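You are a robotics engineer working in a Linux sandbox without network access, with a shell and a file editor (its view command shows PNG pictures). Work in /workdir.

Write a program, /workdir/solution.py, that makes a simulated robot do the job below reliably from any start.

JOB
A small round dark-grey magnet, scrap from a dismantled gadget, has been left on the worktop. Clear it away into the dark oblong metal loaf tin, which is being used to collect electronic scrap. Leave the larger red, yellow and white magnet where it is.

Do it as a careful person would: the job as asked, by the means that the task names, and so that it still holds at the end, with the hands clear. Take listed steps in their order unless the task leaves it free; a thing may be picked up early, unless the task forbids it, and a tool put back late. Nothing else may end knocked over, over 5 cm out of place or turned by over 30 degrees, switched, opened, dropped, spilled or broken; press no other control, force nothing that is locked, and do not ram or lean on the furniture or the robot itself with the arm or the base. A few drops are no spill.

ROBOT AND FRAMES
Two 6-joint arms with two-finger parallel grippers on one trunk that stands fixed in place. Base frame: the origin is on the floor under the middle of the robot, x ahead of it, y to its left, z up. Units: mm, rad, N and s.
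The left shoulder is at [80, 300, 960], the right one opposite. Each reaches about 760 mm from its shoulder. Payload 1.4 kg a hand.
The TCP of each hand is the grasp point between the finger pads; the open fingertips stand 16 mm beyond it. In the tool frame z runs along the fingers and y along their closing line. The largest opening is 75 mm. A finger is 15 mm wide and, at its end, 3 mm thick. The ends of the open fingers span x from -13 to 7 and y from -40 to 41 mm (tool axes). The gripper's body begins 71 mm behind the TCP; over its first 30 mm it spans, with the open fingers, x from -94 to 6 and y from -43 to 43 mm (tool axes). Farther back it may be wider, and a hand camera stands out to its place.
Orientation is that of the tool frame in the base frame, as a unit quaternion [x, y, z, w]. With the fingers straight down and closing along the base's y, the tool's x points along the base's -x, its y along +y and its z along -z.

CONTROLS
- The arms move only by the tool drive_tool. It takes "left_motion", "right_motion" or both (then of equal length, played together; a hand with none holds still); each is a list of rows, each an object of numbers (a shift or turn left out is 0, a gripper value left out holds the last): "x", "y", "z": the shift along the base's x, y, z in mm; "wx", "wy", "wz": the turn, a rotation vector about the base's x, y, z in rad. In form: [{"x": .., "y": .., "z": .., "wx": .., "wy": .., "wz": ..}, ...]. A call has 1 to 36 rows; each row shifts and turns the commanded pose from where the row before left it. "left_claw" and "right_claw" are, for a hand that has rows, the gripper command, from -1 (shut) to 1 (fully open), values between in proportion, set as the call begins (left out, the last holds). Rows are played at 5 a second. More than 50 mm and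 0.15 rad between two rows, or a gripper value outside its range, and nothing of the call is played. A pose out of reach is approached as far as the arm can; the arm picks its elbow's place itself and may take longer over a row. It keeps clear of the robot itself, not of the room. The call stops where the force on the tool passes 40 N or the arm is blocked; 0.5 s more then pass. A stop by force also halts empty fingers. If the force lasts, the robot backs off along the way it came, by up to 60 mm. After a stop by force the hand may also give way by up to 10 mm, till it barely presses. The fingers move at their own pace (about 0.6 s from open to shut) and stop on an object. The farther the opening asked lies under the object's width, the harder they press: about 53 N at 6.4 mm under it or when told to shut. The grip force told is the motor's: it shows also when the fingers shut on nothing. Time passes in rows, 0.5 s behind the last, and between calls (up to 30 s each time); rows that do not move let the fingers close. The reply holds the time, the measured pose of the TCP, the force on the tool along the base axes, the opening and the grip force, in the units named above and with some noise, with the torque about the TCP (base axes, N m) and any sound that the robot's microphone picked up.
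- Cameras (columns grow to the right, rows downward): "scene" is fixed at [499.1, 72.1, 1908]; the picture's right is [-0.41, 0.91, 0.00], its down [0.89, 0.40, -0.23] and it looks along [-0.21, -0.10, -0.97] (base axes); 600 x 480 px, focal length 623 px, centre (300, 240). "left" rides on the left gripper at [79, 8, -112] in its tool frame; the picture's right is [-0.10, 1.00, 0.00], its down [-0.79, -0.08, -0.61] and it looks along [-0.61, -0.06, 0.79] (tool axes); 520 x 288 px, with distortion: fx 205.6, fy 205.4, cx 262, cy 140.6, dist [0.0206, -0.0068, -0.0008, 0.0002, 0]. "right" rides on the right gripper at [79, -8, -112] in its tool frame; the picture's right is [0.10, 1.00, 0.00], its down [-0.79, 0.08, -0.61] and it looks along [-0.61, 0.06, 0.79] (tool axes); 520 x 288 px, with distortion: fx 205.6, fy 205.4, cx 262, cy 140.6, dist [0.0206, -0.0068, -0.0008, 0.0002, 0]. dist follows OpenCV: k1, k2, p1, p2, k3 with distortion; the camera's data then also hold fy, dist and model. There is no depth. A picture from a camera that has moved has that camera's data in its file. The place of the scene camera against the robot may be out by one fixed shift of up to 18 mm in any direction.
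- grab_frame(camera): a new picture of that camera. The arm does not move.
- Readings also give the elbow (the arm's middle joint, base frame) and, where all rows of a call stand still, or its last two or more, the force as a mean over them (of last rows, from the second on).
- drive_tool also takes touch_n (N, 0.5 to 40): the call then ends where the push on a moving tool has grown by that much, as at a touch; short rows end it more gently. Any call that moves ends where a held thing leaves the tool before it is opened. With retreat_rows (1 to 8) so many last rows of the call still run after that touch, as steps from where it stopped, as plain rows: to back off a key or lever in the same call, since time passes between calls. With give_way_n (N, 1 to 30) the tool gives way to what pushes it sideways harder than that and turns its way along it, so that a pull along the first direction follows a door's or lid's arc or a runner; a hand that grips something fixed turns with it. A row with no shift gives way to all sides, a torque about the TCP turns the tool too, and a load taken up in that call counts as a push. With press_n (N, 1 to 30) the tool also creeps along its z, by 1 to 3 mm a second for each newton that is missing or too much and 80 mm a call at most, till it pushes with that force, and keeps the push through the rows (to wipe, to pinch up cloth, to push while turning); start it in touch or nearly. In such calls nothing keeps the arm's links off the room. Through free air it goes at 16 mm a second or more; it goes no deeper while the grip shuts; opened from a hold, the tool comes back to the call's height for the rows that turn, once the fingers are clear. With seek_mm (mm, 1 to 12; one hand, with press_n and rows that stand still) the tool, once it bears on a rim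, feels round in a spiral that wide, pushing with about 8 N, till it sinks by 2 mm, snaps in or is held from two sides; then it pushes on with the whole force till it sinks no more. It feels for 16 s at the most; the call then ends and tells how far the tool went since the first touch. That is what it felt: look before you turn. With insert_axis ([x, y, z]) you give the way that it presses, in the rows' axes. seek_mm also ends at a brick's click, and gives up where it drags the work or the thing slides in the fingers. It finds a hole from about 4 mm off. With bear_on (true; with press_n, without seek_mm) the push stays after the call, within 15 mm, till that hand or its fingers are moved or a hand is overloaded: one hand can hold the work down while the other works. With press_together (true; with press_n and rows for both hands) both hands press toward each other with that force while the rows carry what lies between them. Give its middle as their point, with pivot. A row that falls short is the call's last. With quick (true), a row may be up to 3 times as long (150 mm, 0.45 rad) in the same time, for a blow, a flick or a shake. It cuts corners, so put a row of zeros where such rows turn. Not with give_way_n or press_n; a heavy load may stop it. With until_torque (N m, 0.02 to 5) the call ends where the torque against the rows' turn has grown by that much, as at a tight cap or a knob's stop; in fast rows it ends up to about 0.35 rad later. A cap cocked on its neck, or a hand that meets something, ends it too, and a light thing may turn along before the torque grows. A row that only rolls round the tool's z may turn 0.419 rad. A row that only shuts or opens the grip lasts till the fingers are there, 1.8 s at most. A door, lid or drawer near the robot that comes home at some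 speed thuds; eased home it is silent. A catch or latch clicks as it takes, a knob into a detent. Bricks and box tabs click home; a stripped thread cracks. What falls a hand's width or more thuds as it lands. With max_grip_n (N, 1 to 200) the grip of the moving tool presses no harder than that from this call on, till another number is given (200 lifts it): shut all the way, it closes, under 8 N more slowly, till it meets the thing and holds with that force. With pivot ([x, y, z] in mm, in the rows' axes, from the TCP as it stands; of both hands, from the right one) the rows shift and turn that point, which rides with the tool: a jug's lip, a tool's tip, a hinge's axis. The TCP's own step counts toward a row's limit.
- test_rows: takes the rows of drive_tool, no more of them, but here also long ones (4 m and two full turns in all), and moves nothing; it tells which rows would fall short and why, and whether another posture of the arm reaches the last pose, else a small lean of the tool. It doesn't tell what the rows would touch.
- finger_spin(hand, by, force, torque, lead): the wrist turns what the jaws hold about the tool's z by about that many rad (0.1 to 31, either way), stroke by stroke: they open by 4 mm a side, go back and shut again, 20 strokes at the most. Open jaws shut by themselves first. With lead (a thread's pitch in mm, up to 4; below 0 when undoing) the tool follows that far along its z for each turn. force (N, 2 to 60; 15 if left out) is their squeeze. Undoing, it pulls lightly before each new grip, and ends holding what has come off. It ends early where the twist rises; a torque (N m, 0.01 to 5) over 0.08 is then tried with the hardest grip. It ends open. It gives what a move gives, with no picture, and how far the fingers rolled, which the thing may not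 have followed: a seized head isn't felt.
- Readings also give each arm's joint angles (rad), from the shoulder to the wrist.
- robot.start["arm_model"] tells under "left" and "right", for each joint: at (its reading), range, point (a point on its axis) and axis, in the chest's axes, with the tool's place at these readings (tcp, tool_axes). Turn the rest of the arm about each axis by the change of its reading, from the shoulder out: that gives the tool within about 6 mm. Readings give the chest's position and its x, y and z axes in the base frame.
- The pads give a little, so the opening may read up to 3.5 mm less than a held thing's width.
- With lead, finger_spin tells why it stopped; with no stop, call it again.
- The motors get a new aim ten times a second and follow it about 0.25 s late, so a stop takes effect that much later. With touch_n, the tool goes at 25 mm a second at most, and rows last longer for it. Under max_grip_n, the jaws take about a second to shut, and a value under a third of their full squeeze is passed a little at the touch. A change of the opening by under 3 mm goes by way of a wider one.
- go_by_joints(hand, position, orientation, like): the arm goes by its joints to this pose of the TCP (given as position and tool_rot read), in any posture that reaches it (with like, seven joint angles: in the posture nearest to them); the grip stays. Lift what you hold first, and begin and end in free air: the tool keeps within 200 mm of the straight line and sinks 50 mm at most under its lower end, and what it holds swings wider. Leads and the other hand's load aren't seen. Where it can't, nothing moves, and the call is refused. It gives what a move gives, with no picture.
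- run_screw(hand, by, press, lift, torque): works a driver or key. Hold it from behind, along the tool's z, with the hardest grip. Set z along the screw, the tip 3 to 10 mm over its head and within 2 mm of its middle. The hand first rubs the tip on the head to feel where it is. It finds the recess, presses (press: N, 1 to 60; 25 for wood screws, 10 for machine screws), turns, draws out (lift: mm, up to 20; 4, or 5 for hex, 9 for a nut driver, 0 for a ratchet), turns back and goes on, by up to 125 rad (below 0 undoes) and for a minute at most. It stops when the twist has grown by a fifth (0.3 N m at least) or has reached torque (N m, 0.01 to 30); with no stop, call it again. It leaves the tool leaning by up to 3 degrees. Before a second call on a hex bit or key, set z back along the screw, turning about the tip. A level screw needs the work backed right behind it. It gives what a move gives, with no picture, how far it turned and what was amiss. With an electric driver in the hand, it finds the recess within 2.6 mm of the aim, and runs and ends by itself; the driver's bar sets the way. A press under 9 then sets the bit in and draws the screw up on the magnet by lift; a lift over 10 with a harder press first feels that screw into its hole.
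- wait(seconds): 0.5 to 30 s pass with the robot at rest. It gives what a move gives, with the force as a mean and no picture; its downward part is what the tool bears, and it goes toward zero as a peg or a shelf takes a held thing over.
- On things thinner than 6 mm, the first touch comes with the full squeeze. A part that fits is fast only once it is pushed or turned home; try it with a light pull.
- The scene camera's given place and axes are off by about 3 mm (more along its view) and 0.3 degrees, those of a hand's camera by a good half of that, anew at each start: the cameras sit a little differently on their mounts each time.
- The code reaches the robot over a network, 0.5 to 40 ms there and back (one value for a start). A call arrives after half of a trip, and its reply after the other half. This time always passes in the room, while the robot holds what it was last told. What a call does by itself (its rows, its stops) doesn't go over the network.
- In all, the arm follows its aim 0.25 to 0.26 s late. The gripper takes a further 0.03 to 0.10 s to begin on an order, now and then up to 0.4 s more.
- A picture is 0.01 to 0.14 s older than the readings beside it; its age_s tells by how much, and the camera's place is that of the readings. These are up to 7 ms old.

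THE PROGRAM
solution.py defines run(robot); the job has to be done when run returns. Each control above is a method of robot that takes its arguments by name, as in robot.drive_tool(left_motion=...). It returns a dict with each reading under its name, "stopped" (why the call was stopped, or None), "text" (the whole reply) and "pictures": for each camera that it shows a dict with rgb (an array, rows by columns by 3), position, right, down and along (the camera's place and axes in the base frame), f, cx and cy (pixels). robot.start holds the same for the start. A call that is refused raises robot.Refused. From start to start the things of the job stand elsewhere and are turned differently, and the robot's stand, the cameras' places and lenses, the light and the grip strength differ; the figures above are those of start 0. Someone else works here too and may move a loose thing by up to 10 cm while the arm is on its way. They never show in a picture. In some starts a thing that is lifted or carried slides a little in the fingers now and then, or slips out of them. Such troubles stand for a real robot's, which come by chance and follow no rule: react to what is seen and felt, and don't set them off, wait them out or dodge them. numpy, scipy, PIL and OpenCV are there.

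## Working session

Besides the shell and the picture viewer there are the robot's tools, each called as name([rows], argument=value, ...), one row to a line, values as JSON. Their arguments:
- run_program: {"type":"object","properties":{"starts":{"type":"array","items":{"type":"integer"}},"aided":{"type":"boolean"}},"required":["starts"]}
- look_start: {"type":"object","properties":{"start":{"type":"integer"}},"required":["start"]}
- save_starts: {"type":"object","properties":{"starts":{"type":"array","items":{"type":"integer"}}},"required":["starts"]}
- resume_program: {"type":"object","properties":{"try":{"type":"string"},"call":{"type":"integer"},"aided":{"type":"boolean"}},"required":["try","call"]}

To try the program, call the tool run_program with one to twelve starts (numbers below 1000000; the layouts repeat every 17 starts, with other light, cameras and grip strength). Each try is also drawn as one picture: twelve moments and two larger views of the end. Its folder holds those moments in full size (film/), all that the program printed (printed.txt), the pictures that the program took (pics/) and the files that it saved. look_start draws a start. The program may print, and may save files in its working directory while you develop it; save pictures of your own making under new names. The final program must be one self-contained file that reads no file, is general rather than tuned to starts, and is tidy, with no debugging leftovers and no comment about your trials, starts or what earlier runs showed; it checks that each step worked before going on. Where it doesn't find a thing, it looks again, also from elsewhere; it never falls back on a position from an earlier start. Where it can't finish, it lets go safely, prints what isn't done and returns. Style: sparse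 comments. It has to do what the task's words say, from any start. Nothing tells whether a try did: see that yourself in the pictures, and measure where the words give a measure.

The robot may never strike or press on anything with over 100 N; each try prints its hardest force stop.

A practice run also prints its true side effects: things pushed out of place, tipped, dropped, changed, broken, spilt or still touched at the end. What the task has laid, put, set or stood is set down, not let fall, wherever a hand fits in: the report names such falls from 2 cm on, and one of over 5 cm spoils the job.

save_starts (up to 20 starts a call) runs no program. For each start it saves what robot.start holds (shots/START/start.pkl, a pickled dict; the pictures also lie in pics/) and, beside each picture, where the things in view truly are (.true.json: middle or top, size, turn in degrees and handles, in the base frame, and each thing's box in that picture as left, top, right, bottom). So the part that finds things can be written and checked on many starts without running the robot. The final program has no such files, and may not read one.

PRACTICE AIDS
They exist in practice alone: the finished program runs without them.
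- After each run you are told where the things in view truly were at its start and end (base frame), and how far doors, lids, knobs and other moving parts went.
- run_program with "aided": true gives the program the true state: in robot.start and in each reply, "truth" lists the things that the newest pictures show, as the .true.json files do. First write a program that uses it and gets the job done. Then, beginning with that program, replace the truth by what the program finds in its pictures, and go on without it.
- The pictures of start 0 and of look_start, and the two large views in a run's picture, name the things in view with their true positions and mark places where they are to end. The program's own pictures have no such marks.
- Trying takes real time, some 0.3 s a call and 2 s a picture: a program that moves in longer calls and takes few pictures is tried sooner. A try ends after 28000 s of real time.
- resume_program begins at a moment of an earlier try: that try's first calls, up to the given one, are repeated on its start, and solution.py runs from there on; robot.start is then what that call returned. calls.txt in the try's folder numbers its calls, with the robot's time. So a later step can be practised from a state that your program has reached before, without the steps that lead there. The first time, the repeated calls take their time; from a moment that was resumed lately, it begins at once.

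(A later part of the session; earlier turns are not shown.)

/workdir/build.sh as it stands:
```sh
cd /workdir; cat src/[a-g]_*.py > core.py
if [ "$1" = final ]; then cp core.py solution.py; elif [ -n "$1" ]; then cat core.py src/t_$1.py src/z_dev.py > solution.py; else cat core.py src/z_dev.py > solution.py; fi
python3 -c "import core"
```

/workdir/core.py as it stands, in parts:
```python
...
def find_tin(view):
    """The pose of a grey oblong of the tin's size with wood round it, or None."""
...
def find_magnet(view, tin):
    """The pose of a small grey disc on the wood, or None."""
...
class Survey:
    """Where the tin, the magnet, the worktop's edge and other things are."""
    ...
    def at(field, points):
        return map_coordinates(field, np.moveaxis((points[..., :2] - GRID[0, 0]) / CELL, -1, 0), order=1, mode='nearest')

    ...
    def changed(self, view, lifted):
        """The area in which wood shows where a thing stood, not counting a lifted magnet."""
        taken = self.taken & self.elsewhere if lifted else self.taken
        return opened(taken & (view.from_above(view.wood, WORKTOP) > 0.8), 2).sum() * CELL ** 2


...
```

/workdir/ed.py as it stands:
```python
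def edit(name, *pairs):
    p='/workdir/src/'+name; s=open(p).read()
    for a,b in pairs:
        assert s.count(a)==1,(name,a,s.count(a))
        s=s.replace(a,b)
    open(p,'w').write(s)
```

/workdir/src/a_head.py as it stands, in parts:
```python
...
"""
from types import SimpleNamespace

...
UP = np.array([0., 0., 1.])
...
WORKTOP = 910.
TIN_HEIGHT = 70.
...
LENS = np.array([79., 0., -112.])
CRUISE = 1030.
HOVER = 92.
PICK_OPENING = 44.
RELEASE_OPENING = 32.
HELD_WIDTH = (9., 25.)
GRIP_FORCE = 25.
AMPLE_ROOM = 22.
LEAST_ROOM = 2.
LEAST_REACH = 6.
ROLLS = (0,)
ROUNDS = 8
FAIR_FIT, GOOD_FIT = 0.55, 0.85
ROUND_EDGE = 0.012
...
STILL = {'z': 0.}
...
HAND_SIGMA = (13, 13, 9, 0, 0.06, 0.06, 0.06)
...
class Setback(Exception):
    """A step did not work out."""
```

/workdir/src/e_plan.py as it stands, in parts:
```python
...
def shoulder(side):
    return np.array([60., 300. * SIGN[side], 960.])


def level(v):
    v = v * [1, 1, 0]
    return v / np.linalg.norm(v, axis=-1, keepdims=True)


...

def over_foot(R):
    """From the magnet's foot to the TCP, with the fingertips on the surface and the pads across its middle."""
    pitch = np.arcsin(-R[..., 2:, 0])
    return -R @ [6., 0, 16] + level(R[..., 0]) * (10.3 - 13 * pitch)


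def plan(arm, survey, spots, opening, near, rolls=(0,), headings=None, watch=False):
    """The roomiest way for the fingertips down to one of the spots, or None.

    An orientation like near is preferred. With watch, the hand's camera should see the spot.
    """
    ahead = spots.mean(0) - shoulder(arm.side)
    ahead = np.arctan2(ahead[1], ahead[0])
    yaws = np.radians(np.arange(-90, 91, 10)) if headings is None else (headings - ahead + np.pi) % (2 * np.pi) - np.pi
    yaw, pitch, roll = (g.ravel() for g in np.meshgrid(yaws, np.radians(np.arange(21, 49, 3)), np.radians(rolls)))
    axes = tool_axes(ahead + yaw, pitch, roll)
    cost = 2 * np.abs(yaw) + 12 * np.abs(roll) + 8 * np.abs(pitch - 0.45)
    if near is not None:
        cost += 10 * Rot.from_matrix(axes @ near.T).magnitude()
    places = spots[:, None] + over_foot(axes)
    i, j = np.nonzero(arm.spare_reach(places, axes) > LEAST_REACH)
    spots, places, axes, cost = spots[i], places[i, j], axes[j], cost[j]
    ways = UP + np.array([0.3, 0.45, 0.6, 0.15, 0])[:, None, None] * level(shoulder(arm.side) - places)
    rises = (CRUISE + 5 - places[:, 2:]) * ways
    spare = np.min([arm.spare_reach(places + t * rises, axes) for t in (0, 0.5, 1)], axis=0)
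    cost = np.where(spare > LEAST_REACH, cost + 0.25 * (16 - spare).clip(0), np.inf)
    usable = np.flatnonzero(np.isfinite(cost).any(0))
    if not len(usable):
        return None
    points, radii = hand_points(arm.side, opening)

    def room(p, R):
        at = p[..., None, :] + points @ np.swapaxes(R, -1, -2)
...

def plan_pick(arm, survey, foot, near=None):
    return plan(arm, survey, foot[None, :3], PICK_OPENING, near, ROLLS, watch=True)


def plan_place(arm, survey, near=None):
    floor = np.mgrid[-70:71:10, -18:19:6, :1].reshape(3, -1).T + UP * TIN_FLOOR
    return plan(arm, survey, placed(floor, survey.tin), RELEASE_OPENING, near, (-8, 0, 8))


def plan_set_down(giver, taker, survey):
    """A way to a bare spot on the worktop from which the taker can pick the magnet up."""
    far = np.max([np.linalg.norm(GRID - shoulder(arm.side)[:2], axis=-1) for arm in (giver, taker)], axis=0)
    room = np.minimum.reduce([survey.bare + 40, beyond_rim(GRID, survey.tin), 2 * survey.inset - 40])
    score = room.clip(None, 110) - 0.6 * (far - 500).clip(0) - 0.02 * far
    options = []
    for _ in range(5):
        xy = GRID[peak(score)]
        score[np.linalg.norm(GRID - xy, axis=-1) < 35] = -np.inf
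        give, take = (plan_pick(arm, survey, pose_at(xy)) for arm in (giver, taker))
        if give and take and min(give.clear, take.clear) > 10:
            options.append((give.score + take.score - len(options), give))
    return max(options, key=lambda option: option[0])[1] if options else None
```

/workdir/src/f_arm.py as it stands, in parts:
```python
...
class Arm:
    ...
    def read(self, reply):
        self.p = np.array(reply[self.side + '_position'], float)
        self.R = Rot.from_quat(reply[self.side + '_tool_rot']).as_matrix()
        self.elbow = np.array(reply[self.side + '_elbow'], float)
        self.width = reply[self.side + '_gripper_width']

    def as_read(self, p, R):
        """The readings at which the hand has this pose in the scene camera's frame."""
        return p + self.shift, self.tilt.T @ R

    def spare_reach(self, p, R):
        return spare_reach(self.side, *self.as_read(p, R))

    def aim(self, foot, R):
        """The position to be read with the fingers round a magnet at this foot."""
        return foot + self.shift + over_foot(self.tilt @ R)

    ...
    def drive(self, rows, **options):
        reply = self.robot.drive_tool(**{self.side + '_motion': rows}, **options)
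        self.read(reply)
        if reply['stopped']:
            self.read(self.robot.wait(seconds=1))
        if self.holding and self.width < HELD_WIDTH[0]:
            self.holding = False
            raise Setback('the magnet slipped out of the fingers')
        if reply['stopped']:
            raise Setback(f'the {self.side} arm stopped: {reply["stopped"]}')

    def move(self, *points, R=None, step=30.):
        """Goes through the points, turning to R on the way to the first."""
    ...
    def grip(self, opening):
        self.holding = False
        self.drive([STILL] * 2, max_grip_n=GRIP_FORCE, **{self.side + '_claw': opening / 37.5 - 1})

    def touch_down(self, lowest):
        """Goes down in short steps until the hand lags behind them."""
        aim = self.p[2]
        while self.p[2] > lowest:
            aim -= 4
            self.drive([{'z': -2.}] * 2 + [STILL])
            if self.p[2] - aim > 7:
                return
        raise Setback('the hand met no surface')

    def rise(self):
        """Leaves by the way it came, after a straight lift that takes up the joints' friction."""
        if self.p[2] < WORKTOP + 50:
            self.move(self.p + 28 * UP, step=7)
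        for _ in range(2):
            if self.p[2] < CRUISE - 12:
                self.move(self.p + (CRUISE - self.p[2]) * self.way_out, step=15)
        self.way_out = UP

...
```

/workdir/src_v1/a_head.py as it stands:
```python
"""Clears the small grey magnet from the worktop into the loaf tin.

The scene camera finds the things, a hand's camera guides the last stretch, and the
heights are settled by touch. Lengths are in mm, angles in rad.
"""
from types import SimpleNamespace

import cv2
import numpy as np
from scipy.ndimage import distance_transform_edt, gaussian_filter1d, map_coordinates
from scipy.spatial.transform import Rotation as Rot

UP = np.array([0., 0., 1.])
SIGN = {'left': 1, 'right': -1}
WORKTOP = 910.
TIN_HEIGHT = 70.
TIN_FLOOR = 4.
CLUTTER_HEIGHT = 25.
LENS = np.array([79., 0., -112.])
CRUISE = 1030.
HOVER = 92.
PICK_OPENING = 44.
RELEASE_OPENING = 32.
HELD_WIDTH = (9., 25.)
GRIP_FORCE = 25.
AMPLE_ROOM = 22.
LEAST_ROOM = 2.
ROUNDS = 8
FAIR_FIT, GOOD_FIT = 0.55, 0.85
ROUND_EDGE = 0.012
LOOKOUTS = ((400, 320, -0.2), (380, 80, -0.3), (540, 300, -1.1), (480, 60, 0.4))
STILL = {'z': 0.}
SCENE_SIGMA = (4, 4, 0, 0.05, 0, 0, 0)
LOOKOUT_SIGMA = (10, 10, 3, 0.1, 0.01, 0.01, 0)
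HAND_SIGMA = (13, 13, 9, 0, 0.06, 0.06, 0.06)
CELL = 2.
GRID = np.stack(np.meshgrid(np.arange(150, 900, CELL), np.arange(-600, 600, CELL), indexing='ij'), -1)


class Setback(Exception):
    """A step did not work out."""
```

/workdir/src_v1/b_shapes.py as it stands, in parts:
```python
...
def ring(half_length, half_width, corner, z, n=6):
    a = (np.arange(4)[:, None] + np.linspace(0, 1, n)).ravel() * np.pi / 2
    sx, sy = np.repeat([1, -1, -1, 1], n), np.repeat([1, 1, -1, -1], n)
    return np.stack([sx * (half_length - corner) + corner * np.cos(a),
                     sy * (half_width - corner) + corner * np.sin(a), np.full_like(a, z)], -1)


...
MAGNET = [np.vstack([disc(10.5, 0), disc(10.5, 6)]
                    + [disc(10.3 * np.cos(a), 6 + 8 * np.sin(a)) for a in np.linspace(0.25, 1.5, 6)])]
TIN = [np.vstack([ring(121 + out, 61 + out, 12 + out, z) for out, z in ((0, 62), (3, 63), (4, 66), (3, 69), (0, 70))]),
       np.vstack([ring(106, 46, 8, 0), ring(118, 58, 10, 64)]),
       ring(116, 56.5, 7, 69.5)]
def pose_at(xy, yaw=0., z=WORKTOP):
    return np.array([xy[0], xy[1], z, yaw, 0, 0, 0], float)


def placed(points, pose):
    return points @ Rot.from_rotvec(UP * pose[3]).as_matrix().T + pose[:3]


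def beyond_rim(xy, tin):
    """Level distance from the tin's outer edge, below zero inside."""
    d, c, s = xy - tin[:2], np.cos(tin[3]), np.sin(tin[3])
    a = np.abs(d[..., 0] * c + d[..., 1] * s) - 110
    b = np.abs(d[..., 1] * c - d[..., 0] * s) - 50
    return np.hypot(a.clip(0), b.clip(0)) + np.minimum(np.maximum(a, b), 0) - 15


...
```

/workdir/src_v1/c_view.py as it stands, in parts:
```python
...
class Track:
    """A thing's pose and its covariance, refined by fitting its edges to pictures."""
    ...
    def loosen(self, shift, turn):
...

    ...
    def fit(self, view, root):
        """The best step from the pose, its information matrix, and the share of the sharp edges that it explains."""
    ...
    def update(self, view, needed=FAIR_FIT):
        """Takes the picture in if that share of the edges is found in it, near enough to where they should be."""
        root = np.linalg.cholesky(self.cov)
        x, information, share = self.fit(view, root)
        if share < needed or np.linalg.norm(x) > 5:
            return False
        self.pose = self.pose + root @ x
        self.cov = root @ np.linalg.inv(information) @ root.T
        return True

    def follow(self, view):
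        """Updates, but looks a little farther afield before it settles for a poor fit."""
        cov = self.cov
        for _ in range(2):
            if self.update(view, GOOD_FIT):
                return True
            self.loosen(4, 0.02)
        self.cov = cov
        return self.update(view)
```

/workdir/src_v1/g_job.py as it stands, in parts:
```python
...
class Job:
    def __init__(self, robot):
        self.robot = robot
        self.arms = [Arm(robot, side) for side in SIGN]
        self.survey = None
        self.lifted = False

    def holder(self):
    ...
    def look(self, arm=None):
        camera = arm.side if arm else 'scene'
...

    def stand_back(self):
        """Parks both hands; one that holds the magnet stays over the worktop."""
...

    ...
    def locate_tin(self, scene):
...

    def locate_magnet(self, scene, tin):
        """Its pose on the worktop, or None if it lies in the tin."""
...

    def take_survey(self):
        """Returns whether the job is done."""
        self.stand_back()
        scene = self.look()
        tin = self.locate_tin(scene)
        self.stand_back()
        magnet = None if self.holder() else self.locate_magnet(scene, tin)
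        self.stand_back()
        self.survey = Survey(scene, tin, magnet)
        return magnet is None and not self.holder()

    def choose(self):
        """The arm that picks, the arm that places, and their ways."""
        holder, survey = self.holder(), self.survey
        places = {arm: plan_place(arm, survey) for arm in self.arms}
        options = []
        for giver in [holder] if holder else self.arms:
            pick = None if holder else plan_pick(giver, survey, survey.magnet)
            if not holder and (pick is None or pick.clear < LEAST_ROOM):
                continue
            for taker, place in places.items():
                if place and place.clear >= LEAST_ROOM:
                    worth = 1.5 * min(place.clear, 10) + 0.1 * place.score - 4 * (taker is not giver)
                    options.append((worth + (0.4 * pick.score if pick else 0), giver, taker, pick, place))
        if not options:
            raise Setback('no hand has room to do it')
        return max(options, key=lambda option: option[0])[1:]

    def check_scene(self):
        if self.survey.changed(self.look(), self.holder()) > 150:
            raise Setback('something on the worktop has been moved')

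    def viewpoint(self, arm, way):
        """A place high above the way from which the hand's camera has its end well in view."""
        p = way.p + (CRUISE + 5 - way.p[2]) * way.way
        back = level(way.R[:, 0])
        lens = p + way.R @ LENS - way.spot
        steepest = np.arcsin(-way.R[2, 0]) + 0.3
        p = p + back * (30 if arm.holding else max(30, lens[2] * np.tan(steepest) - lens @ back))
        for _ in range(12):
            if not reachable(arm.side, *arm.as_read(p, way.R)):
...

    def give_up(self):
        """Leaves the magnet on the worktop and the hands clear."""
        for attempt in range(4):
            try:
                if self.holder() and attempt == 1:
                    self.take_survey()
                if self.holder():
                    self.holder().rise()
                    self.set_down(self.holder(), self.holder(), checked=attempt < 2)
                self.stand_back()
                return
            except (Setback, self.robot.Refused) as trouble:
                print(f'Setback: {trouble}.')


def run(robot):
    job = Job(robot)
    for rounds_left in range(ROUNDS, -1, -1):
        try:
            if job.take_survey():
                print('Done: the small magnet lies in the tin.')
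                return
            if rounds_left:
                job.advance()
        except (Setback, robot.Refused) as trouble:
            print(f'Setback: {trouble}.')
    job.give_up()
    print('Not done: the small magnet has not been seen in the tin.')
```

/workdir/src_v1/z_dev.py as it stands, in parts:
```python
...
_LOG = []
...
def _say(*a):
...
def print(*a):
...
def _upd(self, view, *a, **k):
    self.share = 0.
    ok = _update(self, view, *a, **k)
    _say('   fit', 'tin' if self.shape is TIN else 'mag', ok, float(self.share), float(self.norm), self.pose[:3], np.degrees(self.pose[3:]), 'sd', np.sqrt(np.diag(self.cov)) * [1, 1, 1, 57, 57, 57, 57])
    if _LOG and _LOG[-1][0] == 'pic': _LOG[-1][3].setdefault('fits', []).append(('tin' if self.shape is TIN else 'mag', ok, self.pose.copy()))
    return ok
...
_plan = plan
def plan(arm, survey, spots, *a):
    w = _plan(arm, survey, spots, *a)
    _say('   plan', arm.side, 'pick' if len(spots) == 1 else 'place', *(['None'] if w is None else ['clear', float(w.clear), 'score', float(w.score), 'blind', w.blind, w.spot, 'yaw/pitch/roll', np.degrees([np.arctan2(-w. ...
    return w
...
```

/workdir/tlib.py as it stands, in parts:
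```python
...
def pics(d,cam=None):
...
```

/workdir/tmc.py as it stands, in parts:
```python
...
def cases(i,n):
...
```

```bash
cd /workdir && python3 - <<'EOF'
from ed import edit
edit('a_head.py',("ROLLS = (0,)\n",""),("ROUNDS = 8","ROUNDS = 12"),("FAIR_FIT, GOOD_FIT = 0.55, 0.85","POOR_FIT, FAIR_FIT, GOOD_FIT = 0.3, 0.55, 0.85"),
("AMPLE_ROOM = 22.\nLEAST_ROOM = 2.\n","LEAST_ROOM, FAIR_ROOM, AMPLE_ROOM = 2., 10., 22.\n"),
("HELD_WIDTH = (9., 25.)\n","MAGNET_WIDTH = (9., 25.)\nRIM_WIDTH = (0.8, 16.)\nTIN_TOLERANCE = 20.\n"))
edit('b_shapes.py',("TIN = [np","UPTURNED_MAGNET = [[0, 0, 13] - MAGNET[0]]\nTIN = [np"))
edit('c_view.py',("""    def follow(self, view):
        \"\"\"Updates, but looks a little farther afield before it settles for a poor fit.\"\"\"
        cov = self.cov
        for _ in range(2):
            if self.update(view, GOOD_FIT):
                return True
            self.loosen(4, 0.02)
        self.cov = cov
        return self.update(view)
""","""    def follow(self, view, needed):
        \"\"\"Updates; before it settles for less than a good fit, it tries a magnet upturned and looks farther afield.\"\"\"
        before = self.shape, self.cov
        for _ in range(2):
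            for shape in [TIN] if self.shape is TIN else [MAGNET, UPTURNED_MAGNET]:
                self.shape = shape
                if self.update(view, GOOD_FIT):
                    return True
            self.loosen(4, 0.02)
        self.shape, self.cov = before
        return self.update(view, needed)
"""))
edit('e_plan.py',
("""def over_foot(R):
    \"\"\"From the magnet's foot to the TCP, with the fingertips on the surface and the pads across its middle.\"\"\"
    pitch = np.arcsin(-R[..., 2:, 0])
    return -R @ [6., 0, 16] + level(R[..., 0]) * (10.3 - 13 * pitch)
""","""def over_foot(R, opening):
    \"\"\"From the magnet's foot to the TCP, with a fingertip on the surface and the pads across its middle.\"\"\"
    pitch = np.arcsin(-R[..., 2:, 0])
    return -R @ [6., 0, 16] + level(R[..., 0]) * (10.3 - 13 * pitch) + UP * np.abs(R[..., 2:, 1]) * opening / 2
"""),
("rolls=(0,), headings=None, watch=False):","rolls=(0,), roll_cost=0, headings=None, watch=False, shifts=(0,)):"),
("With watch, the hand's camera should see the spot.\n","With watch, the hand's camera should see the spot.\n    The way must lie within reach at each of the shifts.\n"),
("12 * np.abs(roll)","roll_cost * np.abs(roll)"),
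("over_foot(axes)","over_foot(axes, opening)"),
("arm.spare_reach(places + t * rises, axes) for t in (0, 0.5, 1)]","arm.spare_reach(places + t * rises + s, axes) for t in (0, 0.5, 1) for s in shifts]"),
("PICK_OPENING, near, ROLLS, watch=True)","PICK_OPENING, near, (-10, 0, 10), 45, watch=True)"),
("near, (-8, 0, 8))\n","""near, (-8, 0, 8), 12)


def plan_drag(arm, survey, shift, near=None):
    \"\"\"A way astride the tin's rim, at a place from where the hand can pull it by shift.\"\"\"
    z = TIN_HEIGHT - 22
    walls = ([(x, y, z) for x in range(-80, 81, 20) for y in (-58, 58)],
             [(x, y, z) for x in (-118, 118) for y in (-20, 0, 20)])
    return best_of(plan(arm, survey, placed(np.array(wall), survey.tin), PICK_OPENING, near, shifts=(0, shift),
                        headings=survey.tin[3] + np.pi * np.array([k / 2, k / 2 + 1])) for k, wall in enumerate(walls))


def plan_job(arms, survey, room=LEAST_ROOM):
    \"\"\"The ways to pick the magnet (None if it is held) and to place it, perhaps by different hands; or None.\"\"\"
    def roomy(ways):
        return [way for way in ways if way and way.clear >= room]

    holder = next((arm for arm in arms if arm.holding), None)
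    picks = [None] if holder else roomy(plan_pick(arm, survey, survey.magnet) for arm in arms)
    places = roomy(plan_place(arm, survey) for arm in arms) if picks else []

    def worth(ways):
        pick, place = ways
        relay = place.arm is not (holder or pick.arm)
        return 1.5 * min(place.clear, FAIR_ROOM) + 0.1 * place.score - 4 * relay + (0.4 * pick.score if pick else 0)

    return max(((pick, place) for pick in picks for place in places), key=worth, default=None)


def plan_room(arms, survey):
    \"\"\"A short shift of the tin after which the job has a way, or None.\"\"\"
    def gaps(tin):
        rim, base = placed(TIN[0], tin), placed(ring(106, 46, 8, 0), tin)
        to_magnet = np.inf if survey.magnet is None else beyond_rim(survey.magnet[:2], tin)
        return np.array([to_magnet, survey.at(survey.bare, rim).min(), base[:, 0].min() - survey.front])

    least = np.minimum(gaps(survey.tin) - 2, 15)
    for distance in (30, 60, 95):
        for angle in np.radians([90, 270, 180, 135, 225, 45, 315, 0]):
            step = distance * pose_at((np.cos(angle), np.sin(angle)), z=0)
            if all((gaps(survey.tin + t * step) >= least).all() for t in (0.3, 0.65, 1)):
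                after = copy(survey)
                after.tin = survey.tin + step
                if (plan_job(arms, after, FAIR_ROOM)
                        and any(plan_drag(arm, survey, step[:3]) for arm in arms if not arm.holding)):
                    return step[:3]
    return None
"""),
("def plan_pick(","def best_of(ways):\n    return max(filter(None, ways), key=lambda way: way.score, default=None)\n\n\ndef plan_pick("),
("min(give.clear, take.clear) > 10:","min(give.clear, take.clear) > FAIR_ROOM:"))
edit('a_head.py',("from types import","from copy import copy\nfrom types import"))
edit('f_arm.py',("over_foot(self.tilt @ R)","over_foot(self.tilt @ R, self.width)"),("HELD_WIDTH[0]","MAGNET_WIDTH[0]"),
("""    def touch_down(self, lowest):
        \"\"\"Goes down in short steps until the hand lags behind them.\"\"\"
""","""    def shut_on(self, thing, widths):
        self.grip(0)
        self.drive([STILL] * 2)
        if not widths[0] < self.width < widths[1]:
            self.grip(PICK_OPENING)
            raise Setback(f'the fingers did not get the {thing}')

    def let_go(self, opening):
        self.grip(opening)
        if self.width < opening - 5:
            raise Setback('the fingers did not open')
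        self.rise()

    def meets_surface(self, lowest):
        \"\"\"Goes down in short steps, to this height or until the hand lags behind them.\"\"\"
"""),
("""                return
        raise Setback('the hand met no surface')
""","""                return True
        return False
"""),
("""        \"\"\"Leaves by the way it came, after a straight lift that takes up the joints' friction.\"\"\"
        if self.p[2] < WORKTOP + 50:
            self.move(self.p + 28 * UP, step=7)
""","""        \"\"\"Leaves by the way it came, after a lift that takes up the joints' friction.\"\"\"
        if self.p[2] < WORKTOP + 50:
            self.lift(28)
"""),
("    def rise(self):","""    def lift(self, by):
        straight = spare_reach(self.side, self.p + by * UP, self.R) > 12
        self.move(self.p + by * (UP if straight else self.way_out), step=7)

    def rise(self):"""))

s=open('src/g_job.py').read()
a=s.index("    def take_survey(");b=s.index("    def give_up(")
s=s[:a]+'''    def take_survey(self):
        self.stand_back()
        scene = self.look()
        tin = self.locate_tin(scene)
        self.stand_back()
        magnet = None if self.holder() else self.locate_magnet(scene, tin)
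        self.stand_back()
        self.survey = Survey(scene, tin, magnet)
        self.in_tin = magnet is None and not self.holder()

    def left_to_do(self):
        if not self.in_tin:
            return 'the small magnet has not been seen in the tin'
        if self.home is not None and np.linalg.norm(self.home - self.survey.tin[:3]) > TIN_TOLERANCE:
            return 'the tin is not back in its place'
        return None

    def check_scene(self):
        if self.survey.changed(self.look(), self.holder()) > 150:
            raise Setback('something on the worktop has been moved')

    def viewpoint(self, way):
        """A place high above the way from which the hand's camera has its end well in view."""
        arm = way.arm
        p = way.p + (CRUISE + 5 - way.p[2]) * way.up
        back = level(way.R[:, 0])
        lens = p + way.R @ LENS - way.spot
        steepest = np.arcsin(-way.R[2, 0]) + 0.3
        p = p + back * (30 if arm.holding else max(30, lens[2] * np.tan(steepest) - lens @ back))
        for _ in range(12):
            if arm.spare_reach(p, way.R) < LEAST_REACH:
                p = p + 8 * level(shoulder(arm.side) - p)
        if arm.holding:
            p[0] = max(p[0], min(self.survey.front + 70, way.p[0]))
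        return p

    def sight(self, arm, track, thing, needed, may_be_hidden):
        """Corrects the arm's idea of where it is by a picture of the thing."""
        if track.follow(self.look(arm), needed):
            arm.shift, arm.tilt = track.pose[:3] - thing[:3], Rot.from_rotvec(track.pose[4:]).as_matrix()
        elif not may_be_hidden:
            arm.shift, arm.tilt = np.zeros(3), np.eye(3)
            raise Setback(f'the {"tin" if track.shape is TIN else "magnet"} is not where it was')

    def approach(self, way, shape, thing, heights, replan):
        """Comes down the way in stages, guided by the hand's camera."""
        arm = way.arm
        p, R = arm.as_read(self.viewpoint(way), way.R)
        arm.move(p, R=R)
        track = Track(shape, np.r_[thing[:3] + arm.shift, thing[3], Rot.from_matrix(arm.tilt).as_rotvec()], HAND_SIGMA)
        for stage, height in enumerate(heights):
            high = stage < 2
            self.check_scene()
            needed = FAIR_FIT if high or shape is TIN else POOR_FIT
            self.sight(arm, track, thing, needed, not high and (way.blind or shape is TIN))
            detour = []
            line = way.p + np.linspace(0, heights[0], 3)[:, None] * way.up
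            if high and arm.spare_reach(line, way.R).min() < LEAST_REACH - 2:
                way = replan(way.R)
                if way is None:
                    raise Setback(f'the {arm.side} hand has no room')
                detour = [way.p + heights[0] * way.up + arm.shift]
            R = arm.as_read(way.p, way.R)[1]
            if not high and (height < 25 or arm.spare_reach(way.p, way.R) < 0):
                R = arm.R
            turn = Rot.from_matrix(R @ arm.R.T).magnitude()
            track.loosen(0.8 + 15 * turn, 0.004 + 0.15 * turn)
            target = arm.aim(way.spot, R) + height * way.up
            arm.way_out = way.up
            arm.move(*detour, target, R=R, step=15 if height > 25 else 6)
            if stage and arm.meets_surface(target[2] + 14):
                raise Setback('something is in the way of the hand')
        return way, track

    def pick(self, way):
        arm, survey = way.arm, self.survey
        arm.grip(PICK_OPENING)
        way, track = self.approach(way, MAGNET, survey.magnet, (HOVER, 55, 30, 15),
                                   lambda near: plan_pick(arm, survey, survey.magnet, near))
        self.sight(arm, track, survey.magnet, POOR_FIT, way.blind)
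        lead = np.zeros(3)
        for _ in range(3):
            target = arm.aim(way.spot, arm.R)
            arm.move(target + lead + 5 * way.up, step=4)
            if not arm.meets_surface(target[2] - 18):
                raise Setback('the hand met no surface')
            track.loosen(2, 0.01)
            self.sight(arm, track, survey.magnet, POOR_FIT, way.blind)
            miss = arm.aim(way.spot, arm.R) - arm.p
            if abs(miss @ level(arm.R[:, 0])) < 5 and abs(miss @ level(arm.R[:, 1])) < 8 and miss[2] > -9:
                break
            lead += 0.7 * miss * [1, 1, 0]
            arm.lift(38)
        else:
            raise Setback('the fingers do not get round the magnet')
        arm.shut_on('magnet', MAGNET_WIDTH)
        arm.holding = self.lifted = True
        arm.rise()

    def release(self, way):
        """Lowers the magnet until it rests on the way's spot, and lets go."""
        arm = way.arm
        target = arm.aim(way.spot, arm.R)
        arm.move(target + 8 * way.up, step=5)
        if not arm.meets_surface(target[2] - 30):
            raise Setback('the hand met no surface')
        if arm.p[2] - target[2] > 18:
            raise Setback('something holds the hand up')
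        arm.let_go(RELEASE_OPENING)

    def place(self, way):
        arm, survey = way.arm, self.survey
        way, _ = self.approach(way, TIN, survey.tin, (HOVER, 62, 40, 22), lambda near: plan_place(arm, survey, near))
        self.release(way)

    def set_down(self, giver, taker, checked=True):
        way = plan_set_down(giver, taker, self.survey)
        if way is None:
            raise Setback('there is no free spot on the worktop')
        p, R = giver.as_read(way.p, way.R)
        giver.move(p + (CRUISE - p[2]) * way.up, R=R)
        if checked:
            self.check_scene()
        giver.way_out = way.up
        giver.move(p + 60 * way.up, R=R, step=15)
        giver.move(p + 28 * way.up, step=10)
        self.release(way)

    def drag_tin(self, shift):
        """Slides the tin by its rim."""
        survey = self.survey
        way = best_of(plan_drag(arm, survey, shift) for arm in self.arms if not arm.holding)
        if way is None:
            raise Setback('no hand can take hold of the tin')
        arm = way.arm
        arm.grip(PICK_OPENING)
        self.approach(way, TIN, survey.tin, (55, 35, 12, 0), lambda near: plan_drag(arm, survey, shift, near))
        arm.shut_on('rim', RIM_WIDTH)
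        if self.home is None:
            self.home = survey.tin[:3]
        try:
            arm.move(arm.p + shift, step=4)
        finally:
            arm.let_go(PICK_OPENING)

    def advance(self):
        """Takes the magnet to the tin or to where the other hand can take it over, making room first if need be."""
        if self.in_tin:
            self.drag_tin(self.home - self.survey.tin[:3])
            return
        ways = plan_job(self.arms, self.survey)
        if ways is None:
            shift = plan_room(self.arms, self.survey)
            if shift is None:
                raise Setback('no hand has the room and the reach for it')
            self.drag_tin(shift)
            return
        pick, place = ways
        if pick:
            self.pick(pick)
        if place.arm.holding:
            self.place(place)
        else:
            self.set_down(self.holder(), place.arm)

'''+s[b:]
a=s.index("def run(")
s=s[:a]+'''def run(robot):
    job = Job(robot)
    for rounds_left in range(ROUNDS, -1, -1):
        try:
            job.take_survey()
            if not job.left_to_do():
                print('Done: the small magnet lies in the tin.')
                return
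            if rounds_left:
                job.advance()
        except (Setback, robot.Refused) as trouble:
            print(f'Setback: {trouble}.')
    job.give_up()
    print(f'Not done: {job.left_to_do()}.')
'''
s=s.replace("        self.lifted = False\n","        self.lifted = self.in_tin = False\n        self.home = None\n")
open('src/g_job.py','w').write(s)
edit('z_dev.py',("def plan(arm, survey, spots, *a):\n    w = _plan(arm, survey, spots, *a)","def plan(arm, survey, spots, *a, **k):\n    w = _plan(arm, survey, spots, *a, **k)"),
("'pick' if len(spots) == 1 else 'place'","'pick' if len(spots) == 1 else 'place' if len(spots) > 50 else 'drag'"),("w.way[:2]","w.up[:2]"),
("    _say('   fit',","    if ok or a[1:] != (GOOD_FIT,): _say('   fit',"),("'tin' if self.shape is TIN else 'mag', ok, float","'tin' if self.shape is TIN else 'mag' if self.shape is MAGNET else 'flip', ok, float"),
("if _LOG and _LOG[-1][0] == 'pic':","if _LOG and _LOG[-1][0] == 'pic' and (ok or a[1:] != (GOOD_FIT,)):"))
EOF
sh build.sh; cat > tmc3.py <<'EOF'
from tmc import *
import time
R=pickle.load(open('mc.pkl','rb'))
def hard(i):
    job,cs=cases(i,16);out=[]
    f=lambda w:'%s %.0f p%.0f r%.0f'%(w.arm.side[0],w.clear,*np.degrees(np.arcsin(-w.R[2,:2])))
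    t=time.time();w=plan_job(job.arms,job.survey);out.append(f'{i} BASE {f(w[0])} | {f(w[1])} t{time.time()-t:.1f}')
    for r,(w,s) in zip([r for r in R if r[0]==i],cs):
        if min(r[2:4])<2:
            t=time.time();ways=plan_job(job.arms,s)
            out.append(f'   {w} {s.tin[:2].round()} {s.magnet[:2].round()} '+(f'{f(ways[0])} | {f(ways[1])}' if ways else f'shift {plan_room(job.arms,s)}')+f' t{time.time()-t:.1f}')
    return out
if __name__=='__main__':
    print('\n'.join(sum(Pool(2).map(hard,range(17),1),[])))
EOF
python3 tmc3.py; python3 - <<'EOF'
from tlib import *
P=[p for p in pics('runs/010_start13','hand') if p.fits and p.n>55 and p.fits[0][0]=='mag'][:11]
for Q in (P[:5],P[5:]):
  T=Track(MAGNET,pose_at((601.4,-34)),HAND_SIGMA)
  for p in Q:
    v=p.view();ok=T.follow(v,.3);print(p.n,ok,T.shape is MAGNET,round(T.fit(v,np.linalg.cholesky(T.cov))[2],2),T.pose[:3],end=' | ');T.loosen(1,.006)
  print()
for p in pics('runs/010_start13','scene')[6:40:6]:
    v=p.view();t=find_tin(v);print(p.parked,t is not None and find_magnet(v,t))
EOF
```

```text
0 BASE r 26 p27 r-0 | r 18 p33 r-0 t3.4
1 BASE r 23 p24 r-0 | r 10 p33 r0 t2.3
2 BASE r 22 p45 r-0 | r 10 p39 r-8 t1.8
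3 BASE r 25 p39 r-0 | r 13 p39 r-8 t2.6
   magnet [489. 129.] [539.   2.] shift [ 0. 30.  0.] t4.2
   magnet [489. 129.] [548.  42.] shift [-42.4  42.4   0. ] t8.7
   magnet [489. 129.] [569.  31.] shift [-30.   0.   0.] t5.5
   magnet [489. 129.] [553.   9.] shift [-30.   0.   0.] t5.5
4 BASE r 30 p42 r-0 | l 19 p27 r-0 t2.1
   magnet [538. 202.] [710. -43.] shift None t0.2
5 BASE r 41 p30 r0 | r 14 p39 r8 t2.2
6 BASE r 23 p42 r-0 | r 18 p30 r8 t2.1
7 BASE l 39 p33 r-0 | l 17 p36 r8 t0.6
   tin [659.  -8.] [ 455. -121.] shift [-60.   0.   0.] t7.9
8 BASE r 66 p27 r-0 | r 16 p36 r8 t1.1
9 BASE r 23 p27 r-0 | r 16 p36 r-8 t2.3
10 BASE l 49 p27 r-0 | l 19 p30 r-8 t2.1
   tin [432. 283.] [474.  24.] l 68 p27 r-0 | l 18 p24 r-8 t2.2
   tin [442. 295.] [474.  24.] l 68 p27 r-0 | l 19 p30 r-8 t2.0
   tin [404. 318.] [474.  24.] l 68 p27 r-0 | l 18 p24 r8 t1.6
11 BASE r 27 p36 r0 | r 16 p36 r8 t2.3
   magnet [479. 142.] [635.  63.] shift [ 0. 60.  0.] t2.2
   tin [475.  83.] [577.  -5.] r 8 p47 r10 | r 18 p33 r-0 t3.2
12 BASE r 31 p33 r-0 | r 19 p33 r0 t2.6
13 BASE r 18 p45 r-0 | l 19 p30 r-8 t2.7
   magnet [549. 109.] [626.  22.] shift [-21.2  21.2   0. ] t3.1
   magnet [549. 109.] [617.  22.] r 4 p47 r10 | l 19 p30 r-8 t1.8
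14 BASE r 38 p39 r-0 | r 12 p39 r-8 t3.0
   magnet [463. 158.] [647.   4.] r 19 p47 r10 | r 12 p39 r-8 t3.0
   magnet [463. 158.] [644.  14.] shift [-30.   0.   0.] t3.1
   magnet [463. 158.] [706. -35.] shift None t0.2
15 BASE r 46 p36 r0 | l 19 p27 r-0 t2.2
   magnet [513. 172.] [ 702. -121.] shift None t0.2
16 BASE r 14 p42 r-0 | r 19 p27 r0 t3.7
   magnet [460.  70.] [634.  18.] shift [ 0. 60.  0.] t3.9
   tin [444. -13.] [618. -48.] r 7 p39 r0 | r 18 p27 r-0 t3.9
   tin [483. -10.] [618. -48.] shift [ 0. 95.  0.] t6.2
   tin [469. -20.] [618. -48.] shift [-21.2 -21.2   0. ] t5.2
   magnet [460.  70.] [697. -18.] shift None t0.2
   tin [466.   3.] [618. -48.] shift [ 0. 60.  0.] t5.4
59 True True 1.0 [601.5 -36.5 906.9] | 62 True False 1.0 [597.7 -36.2 904.1] | 65 True False 1.0 [599.4 -35.6 905.2] | 68 True False 1.0 [600.8 -34.7 904.8] | 70 True False 1.0 [602.  -34.7 904.6] | 
84 True True 0.92 [601.4 -36.4 907.3] | 87 True True 0.86 [602.9 -36.1 909.2] | 90 True False 1.0 [600.7 -35.3 902.5] | 93 True False 1.0 [602.4 -34.9 903.4] | 95 True False 1.0 [603.2 -34.1 904.4] | 101 True False 1.0 [603.6 -34.6 904.1] | 
False [601.5 -30.2 910.    0.   -0.   -0.   -0. ]
False None
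False None
False None
True [601.6 -30.2 910.    0.   -0.   -0.   -0. ]
True None
```

```bash
cd /workdir && sed -i 's/\[\[0, 0, 13\] - MAGNET/[[0, 0, 12] - MAGNET/' src/b_shapes.py && cat > src/t_drag.py <<'EOF'

_adv = Job.advance
def _advance(self):
    if not hasattr(self, 'k'):
        self.k = int(self.survey.tin[0] // 20)
        shift = np.array([(0, 60, 0), (0, 95, 0), (-30, 0, 0), (-42, 42, 0)][self.k % 4], float)
        if self.survey.tin[0] < 420: shift = np.array([42., 42, 0])
        print('shift', shift)
        return self.drag_tin(shift)
    _adv(self)
Job.advance = _advance
def plan_pick(arm, survey, foot, near=None):
    return plan(arm, survey, foot[None, :3], PICK_OPENING, near, (-10, 10), 0, watch=True)
EOF
sh build.sh drag
```

```text
(no output)
```

run_program(starts=[0,3,6,7,13,16], aided=true)

```text
start 0: the program ran to its end; ended at 162 s after 134 calls; force stops 0; side effects: none; picture: runs/011_start0/film.png
truly, at the start (base frame, mm): fridge magnet middle [388.0, -70.0, 916.0], turned 9.0 degrees; loaf tin middle [389.0, 141.0, 945.0], turned 90.0 degrees; dish cloth middle [499.0, 509.0, 911.0]; fridge magnet middle [500.0, -230.0, 916.0], turned -180.0 degrees; sponge middle [660.0, 210.0, 926.0]; left top drawer middle [522.0, -585.0, 761.0], slid to 0.0 (shut 0.0, open 420.0)
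truly, at the end (base frame, mm): fridge magnet middle [411.0, 200.0, 920.0], turned 54.0 degrees; loaf tin middle [392.0, 161.0, 945.0], turned 90.0 degrees; dish cloth middle [499.0, 509.0, 911.0]; fridge magnet middle [500.0, -230.0, 916.0], turned -180.0 degrees; teaspoon middle [660.0, -480.0, 917.0], turned -165.0 degrees; left top drawer middle [522.0, -585.0, 761.0], slid to 0.0 (shut 0.0, open 420.0); coaster middle [660.0, -320.0, 913.0], turned -180.0 degrees
truly, parts that move: left top drawer slides from 0 (shut) to 420 (open) mm: 0 at the start, 0 to 0 on the way, 0 at the end
shift [42. 42.  0.]
Done: the small magnet lies in the tin.

start 3: the program ran to its end; ended at 76 s after 59 calls; force stops 0; side effects: none; picture: runs/011_start3/film.png
truly, at the start (base frame, mm): fridge magnet middle [529.0, -52.0, 916.0], turned -175.0 degrees; loaf tin middle [485.0, 127.0, 945.0], turned -108.0 degrees; fridge magnet middle [550.0, -280.0, 916.0], turned -180.0 degrees; dish cloth middle [549.0, 459.0, 911.0]; sponge middle [710.0, 160.0, 926.0]; coaster middle [710.0, -370.0, 913.0], turned -180.0 degrees
truly, at the end (base frame, mm): fridge magnet middle [449.0, 45.0, 920.0], turned 115.0 degrees; loaf tin middle [449.0, 90.0, 945.0], turned -106.0 degrees; dish cloth middle [549.0, 459.0, 911.0]; fridge magnet middle [550.0, -280.0, 916.0], turned -180.0 degrees
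shift [ 0. 60.  0.]
Setback: something on the worktop has been moved.
Done: the small magnet lies in the tin.

start 6: the program ran to its end; ended at 162 s after 120 calls; force stops 0; side effects: none; picture: runs/011_start6/film.png
truly, at the start (base frame, mm): fridge magnet middle [473.0, -171.0, 916.0], turned -31.0 degrees; loaf tin middle [514.0, -32.0, 945.0], turned 18.0 degrees; fridge magnet middle [550.0, -230.0, 916.0], turned -180.0 degrees; dish cloth middle [549.0, 509.0, 911.0]; sponge middle [710.0, 210.0, 926.0]
truly, at the end (base frame, mm): fridge magnet middle [482.0, -4.0, 920.0], turned 51.0 degrees; loaf tin middle [517.0, -12.0, 945.0], turned 18.0 degrees; dish cloth middle [549.0, 509.0, 911.0]; fridge magnet middle [550.0, -230.0, 916.0], turned -180.0 degrees; teaspoon middle [710.0, -480.0, 917.0], turned -165.0 degrees
shift [ 0. 95.  0.]
Done: the small magnet lies in the tin.

start 7: the program ran to its end; ended at 128 s after 96 calls; force stops 0; side effects: none; picture: runs/011_start7/film.png
truly, at the start (base frame, mm): fridge magnet middle [460.0, -119.0, 916.0], turned -177.0 degrees; loaf tin middle [593.0, 35.0, 945.0], turned 99.0 degrees; fridge magnet middle [600.0, -230.0, 916.0], turned -180.0 degrees; dish cloth middle [599.0, 509.0, 911.0]; left top drawer middle [622.0, -585.0, 761.0], slid to 0.0 (shut 0.0, open 420.0)
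truly, at the end (base frame, mm): fridge magnet middle [612.0, 87.0, 920.0], turned -127.0 degrees; loaf tin middle [596.0, 41.0, 945.0], turned 98.0 degrees; dish cloth middle [599.0, 509.0, 911.0]; fridge magnet middle [600.0, -230.0, 916.0], turned -180.0 degrees
truly, parts that move: left top drawer slides from 0 (shut) to 420 (open) mm: 0 at the start, 0 to 0 on the way, 0 at the end
shift [ 0. 95.  0.]
Done: the small magnet lies in the tin.

start 13: the program ran to its end; ended at 124 s after 96 calls; force stops 0; side effects: none; picture: runs/011_start13/film.png
truly, at the start (base frame, mm): fridge magnet middle [564.0, 9.0, 916.0], turned 142.0 degrees; loaf tin middle [550.0, 110.0, 945.0], turned -180.0 degrees; dish cloth middle [549.0, 509.0, 911.0]; sponge middle [710.0, 210.0, 926.0]
truly, at the end (base frame, mm): fridge magnet middle [509.0, 115.0, 920.0], turned 49.0 degrees; loaf tin middle [548.0, 115.0, 945.0], turned 180.0 degrees; dish cloth middle [549.0, 509.0, 911.0]; fridge magnet middle [550.0, -230.0, 916.0], turned -180.0 degrees; teaspoon middle [710.0, -480.0, 917.0], turned -165.0 degrees
shift [-42.  42.   0.]
Done: the small magnet lies in the tin.

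start 16: the program ran to its end; ended at 94 s after 73 calls; force stops 0; side effects: none; picture: runs/011_start16/film.png
truly, at the start (base frame, mm): fridge magnet middle [627.0, -52.0, 916.0], turned -107.0 degrees; loaf tin middle [466.0, 66.0, 945.0], turned -58.0 degrees; fridge magnet middle [550.0, -280.0, 916.0], turned -180.0 degrees; dish cloth middle [549.0, 459.0, 911.0]; sponge middle [710.0, 160.0, 926.0]; coaster middle [710.0, -370.0, 913.0], turned -180.0 degrees
truly, at the end (base frame, mm): fridge magnet middle [491.0, 25.0, 920.0], turned -108.0 degrees; loaf tin middle [453.0, 68.0, 945.0], turned -57.0 degrees; dish cloth middle [549.0, 459.0, 911.0]; fridge magnet middle [550.0, -280.0, 916.0], turned -180.0 degrees
truly, parts that move: kitchen scale tare button slides from 0 (shut) to 2 (open) mm: -0 at the start, -0 to -0 on the way, -0 at the end
shift [-30.   0.   0.]
Done: the small magnet lies in the tin.
```

```bash
cd /workdir && grep -E "^  [0-9]+ |TRUTH \('loaf|##|NOTE" runs/011_start0/out.txt | sed -n 4,27p | cut -c1-135; for s in 0 3 6 7 13 16; do echo == $s; grep -E "NOTE|##|TRUTH \('loaf" runs/011_start$s/out.txt | cut -c1-80 | tr '\n' ';' | sed 's/   TRUTH (.loaf., //g; s/\.0//g; s/pitch.roll//g'; echo; done
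```

```text
## shift [42. 42.  0.]
  4 7.00 l d [0. 0. 0.] err [ 0.8 -0.3 -0.5] p [ 269.7  429.4 1059. ] F [1.1 1.  1.9] w 44.20 
  5 10.70 l d [  96.7 -408.6  -24. ] err [-1.4  0.7  3. ] p [ 365.    21.5 1038. ] F [-3.6  4.6 -3.3] w 44.20 
  8 12.60 l d [36.8 -5.6 -2.7] err [-3.6  1.6 -0.5] p [ 398.2   17.5 1034.8] F [-3.8  3.9 -2.4] w 44.20 
  11 14.00 l d [  4.3  -0.1 -19.1] err [ 3.  -2.2  3.4] p [ 405.5   15.2 1019.1] F [ 0.6 -1.   1.8] w 44.20 
  14 16.20 l d [ -2.2   2.4 -27.4] err [ 1.4 -0.8 -8.1] p [404.7  16.8 983.6] F [ 3.6 -4.1  1.7] w 44.20 
  17 17.60 l d [ 0.6 -0.1 -4.9] err [-0.7  0.2 -1.1] p [404.6  16.9 977.6] F [ 2.6 -3.6  1.1] w 44.20 
NOTE miss [ 0.7 -0.2  1.1] pitch/roll [26.1 -0.7] w 44.20
  18 20.50 l d [0. 0. 0.] err [1.  1.5 0.4] p [405.6  18.4 978. ] F [ 1.4 -2.1  1.2] w 12.00 
   TRUTH ('loaf', [389.0, 142.0, 945.0], 90.0, 0)
  19 21.40 l d [0. 0. 0.] err [-0.1  0.1  0. ] p [405.5  18.5 978. ] F [ 2.2 -2.9  0.3] w 12.00 
  20 25.40 l d [42. 42.  0.] err [-6.7  5.4  2.3] p [440.8  65.9 980.3] F [ 2.7 -4.6  3.1] w 11.70 
   TRUTH ('loaf', [419.0, 187.0, 946.0], 92.0, 1)
  21 26.50 l d [0. 0. 0.] err [ 1.5 -3.6  1.1] p [442.3  62.3 981.4] F [-3.9  0.5 -0.8] w 43.70 
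   TRUTH ('loaf', [419.0, 187.0, 945.0], 92.0, 0)
  22 28.00 l d [ 0.   0.  48.6] err [ 4.7 -2.   3.7] p [ 447.    60.3 1033.7] F [-5.7  2.9 -3.8] w 43.70 
  23 31.50 l d [-177.   369.7   26.3] err [-1.3 -0.7 -3.2] p [ 268.7  429.3 1056.8] F [-2.  -2.6 -3.1] w 43.70 
  25 36.40 l d [0. 0. 0.] err [0.2 0.1 0.2] p [ 268.9  429.4 1057. ] F [-2.1 -1.4 -2.8] w 43.70 
  26 40.40 l d [  77.5 -451.5  -18.6] err [-1.2  6.6 -0.4] p [ 345.2  -15.5 1038. ] F [-3.5  4.  -2.7] w 43.70 
  29 42.00 l d [ 21.8 -34.  -10.5] err [ 3.  -2.7  3.1] p [ 370.   -52.2 1030.6] F [-3.1  3.8 -3.3] w 43.70 
  32 43.60 l d [  4.   -6.1 -38.7] err [-0.  -0.8  3.8] p [374.  -59.1 995.7] F [0.4 0.5 1.6] w 43.70 
  35 45.00 l d [  4.8  -5.1 -28.7] err [-0.4 -0.9 -0. ] p [378.4 -65.1 967. ] F [ 0.4 -0.4  0.9] w 43.70 
  38 46.70 l d [  3.4  -2.9 -14.6] err [ 0.2 -1.1  0.5] p [382.  -69.1 952.9] F [0.9 0.2 1.1] w 43.70 
  40 48.20 l d [  1.8  -0.9 -10.7] err [ 0.3 -0.4 -0.5] p [384.1 -70.4 941.7] F [0.1 0.  0.7] w 43.70 
== 0
[389, 141, 945], 90, 0);## shift [42. 42.  0.];NOTE miss [ 0.7 -0.2  1.1]  [26.1 -0.7] w 44.20;[389, 142, 945], 90, 0);[419, 187, 946], 92, 1);[419, 187, 945], 92, 0);NOTE miss [ 1.6  0.3 -0.6]  [26.5 10.1] w 43.60;NOTE rest [-5.   1.1 -2.5]  [31.8  0.4] w 18.90;NOTE miss [ 0.4 -0.3 -0.5]  [25.6 -1.1] w 43.70;[395, 162, 946], 91, 1);[395, 161, 945], 91, 0);NOTE miss [ 1.2 -0.4 -0.5]  [26.  -0.9] w 43.40;[396, 162, 946], 91, 0);[393, 162, 947], 90, 1);[393, 161, 945], 90, 0);NOTE miss [-0.2 -1.5 -1.1]  [26.2 -1.1] w 44.10;[393, 162, 945], 90, 0);[393, 162, 945], 91, 0);[392, 161, 946], 90, 1);[392, 161, 945], 90, 0);## Done: the small magnet lies in the tin.;
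== 3
[485, 127, 945], -108, 0);## shift [ 0. 60.  0.];[449, 90, 945], -106, 0);## Setback: something on the worktop has been moved.;NOTE miss [-2.1 -1.5 -4.7]  [44.9 -9.3] w 43.50;NOTE rest [ 1.1  1.1 -8. ]  [35.7 -0.5] w 19.50;## Done: the small magnet lies in the tin.;
== 6
[514, -32, 945], 18, 0);## shift [ 0. 95.  0.];NOTE miss [ 1.4 -1.3 -0.3]  [27.8  0.1] w 440;[514, -30, 945], 18, 0);[524, 57, 950], 17, 6);[524, 54, 945], 17, 0);NOTE miss [-0.  -0.9 -0.2]  [27.  10.3] w 44.10;NOTE rest [-0.2 -0.3 -1.6]  [34.9  9.4] w 200;NOTE miss [-0.2  0.   1.5]  [27.4 -0.1] w 43.70;[524, 55, 945], 17, 0);[519, -8, 946], 18, 2);[519, -8, 945], 18, 0);[518, -10, 945], 18, 0);NOTE miss [-0.6  0.3 -1. ]  [28.1  0.3] w 43.90;[518, -9, 945], 18, 0);[517, -12, 947], 18, 2);[517, -12, 945], 18, 0);## Done: the small magnet lies in the tin.;
== 7
[593, 35, 945], 99, 0);## shift [ 0. 95.  0.];NOTE miss [-0.6 -0.   0.3]  [33.4 -0.2] w 43.90;[595, 34, 946], 98, 0);[595, 108, 945], 96, 0);[591, 113, 945], 98, 0);NOTE miss [-1.   2.4 -2.4]  [33.  11.1] w 43.70;[590, 113, 945], 98, 0);NOTE rest [-1.1  0.  -5.7]  [33.9  0.7] w 19.60;NOTE miss [ 2.2 -1.3  3.2]  [32.9 -0.2] w 44.40;[596, 41, 948], 98, 2);[596, 41, 945], 98, 0);## Done: the small magnet lies in the tin.;
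== 13
[550, 110, 945], -180, 0);## shift [-42.  42.   0.];NOTE miss [-0.8  0.5 -0.8]  [27.4  0.3] w 440;[550, 110, 946], 180, 1);[520, 139, 948], -179, 4);[520, 140, 945], -179, 0);NOTE miss [-1.2 -0.  -4. ]  [44.4 -9.4] w 43.50;NOTE rest [ 0.7  2.5 -7.8]  [29.7  0.1] w 18.90;NOTE miss [ 0.4  0.8 -1.5]  [28.3  0.4] w 44.10;[520, 140, 945], -180, 0);[548, 114, 948], 180, 4);[548, 115, 945], 180, 0);## Done: the small magnet lies in the tin.;
== 16
[466, 66, 945], -58, 0);## shift [-30.   0.   0.];NOTE miss [-0.3 -0.2  0.5]  [25.7  1. ] w 44.20;[465, 65, 947], -58, 2);[451, 67, 950], -57, 7);[453, 68, 945], -57, 0);NOTE miss [-0.8  2.3 -2.4]  [ 44.7 -10.5] w 43.90;NOTE rest [ 1.5  0.3 -8.8]  [27.6 -0.1] w 190;## Done: the small magnet lies in the tin.;
```

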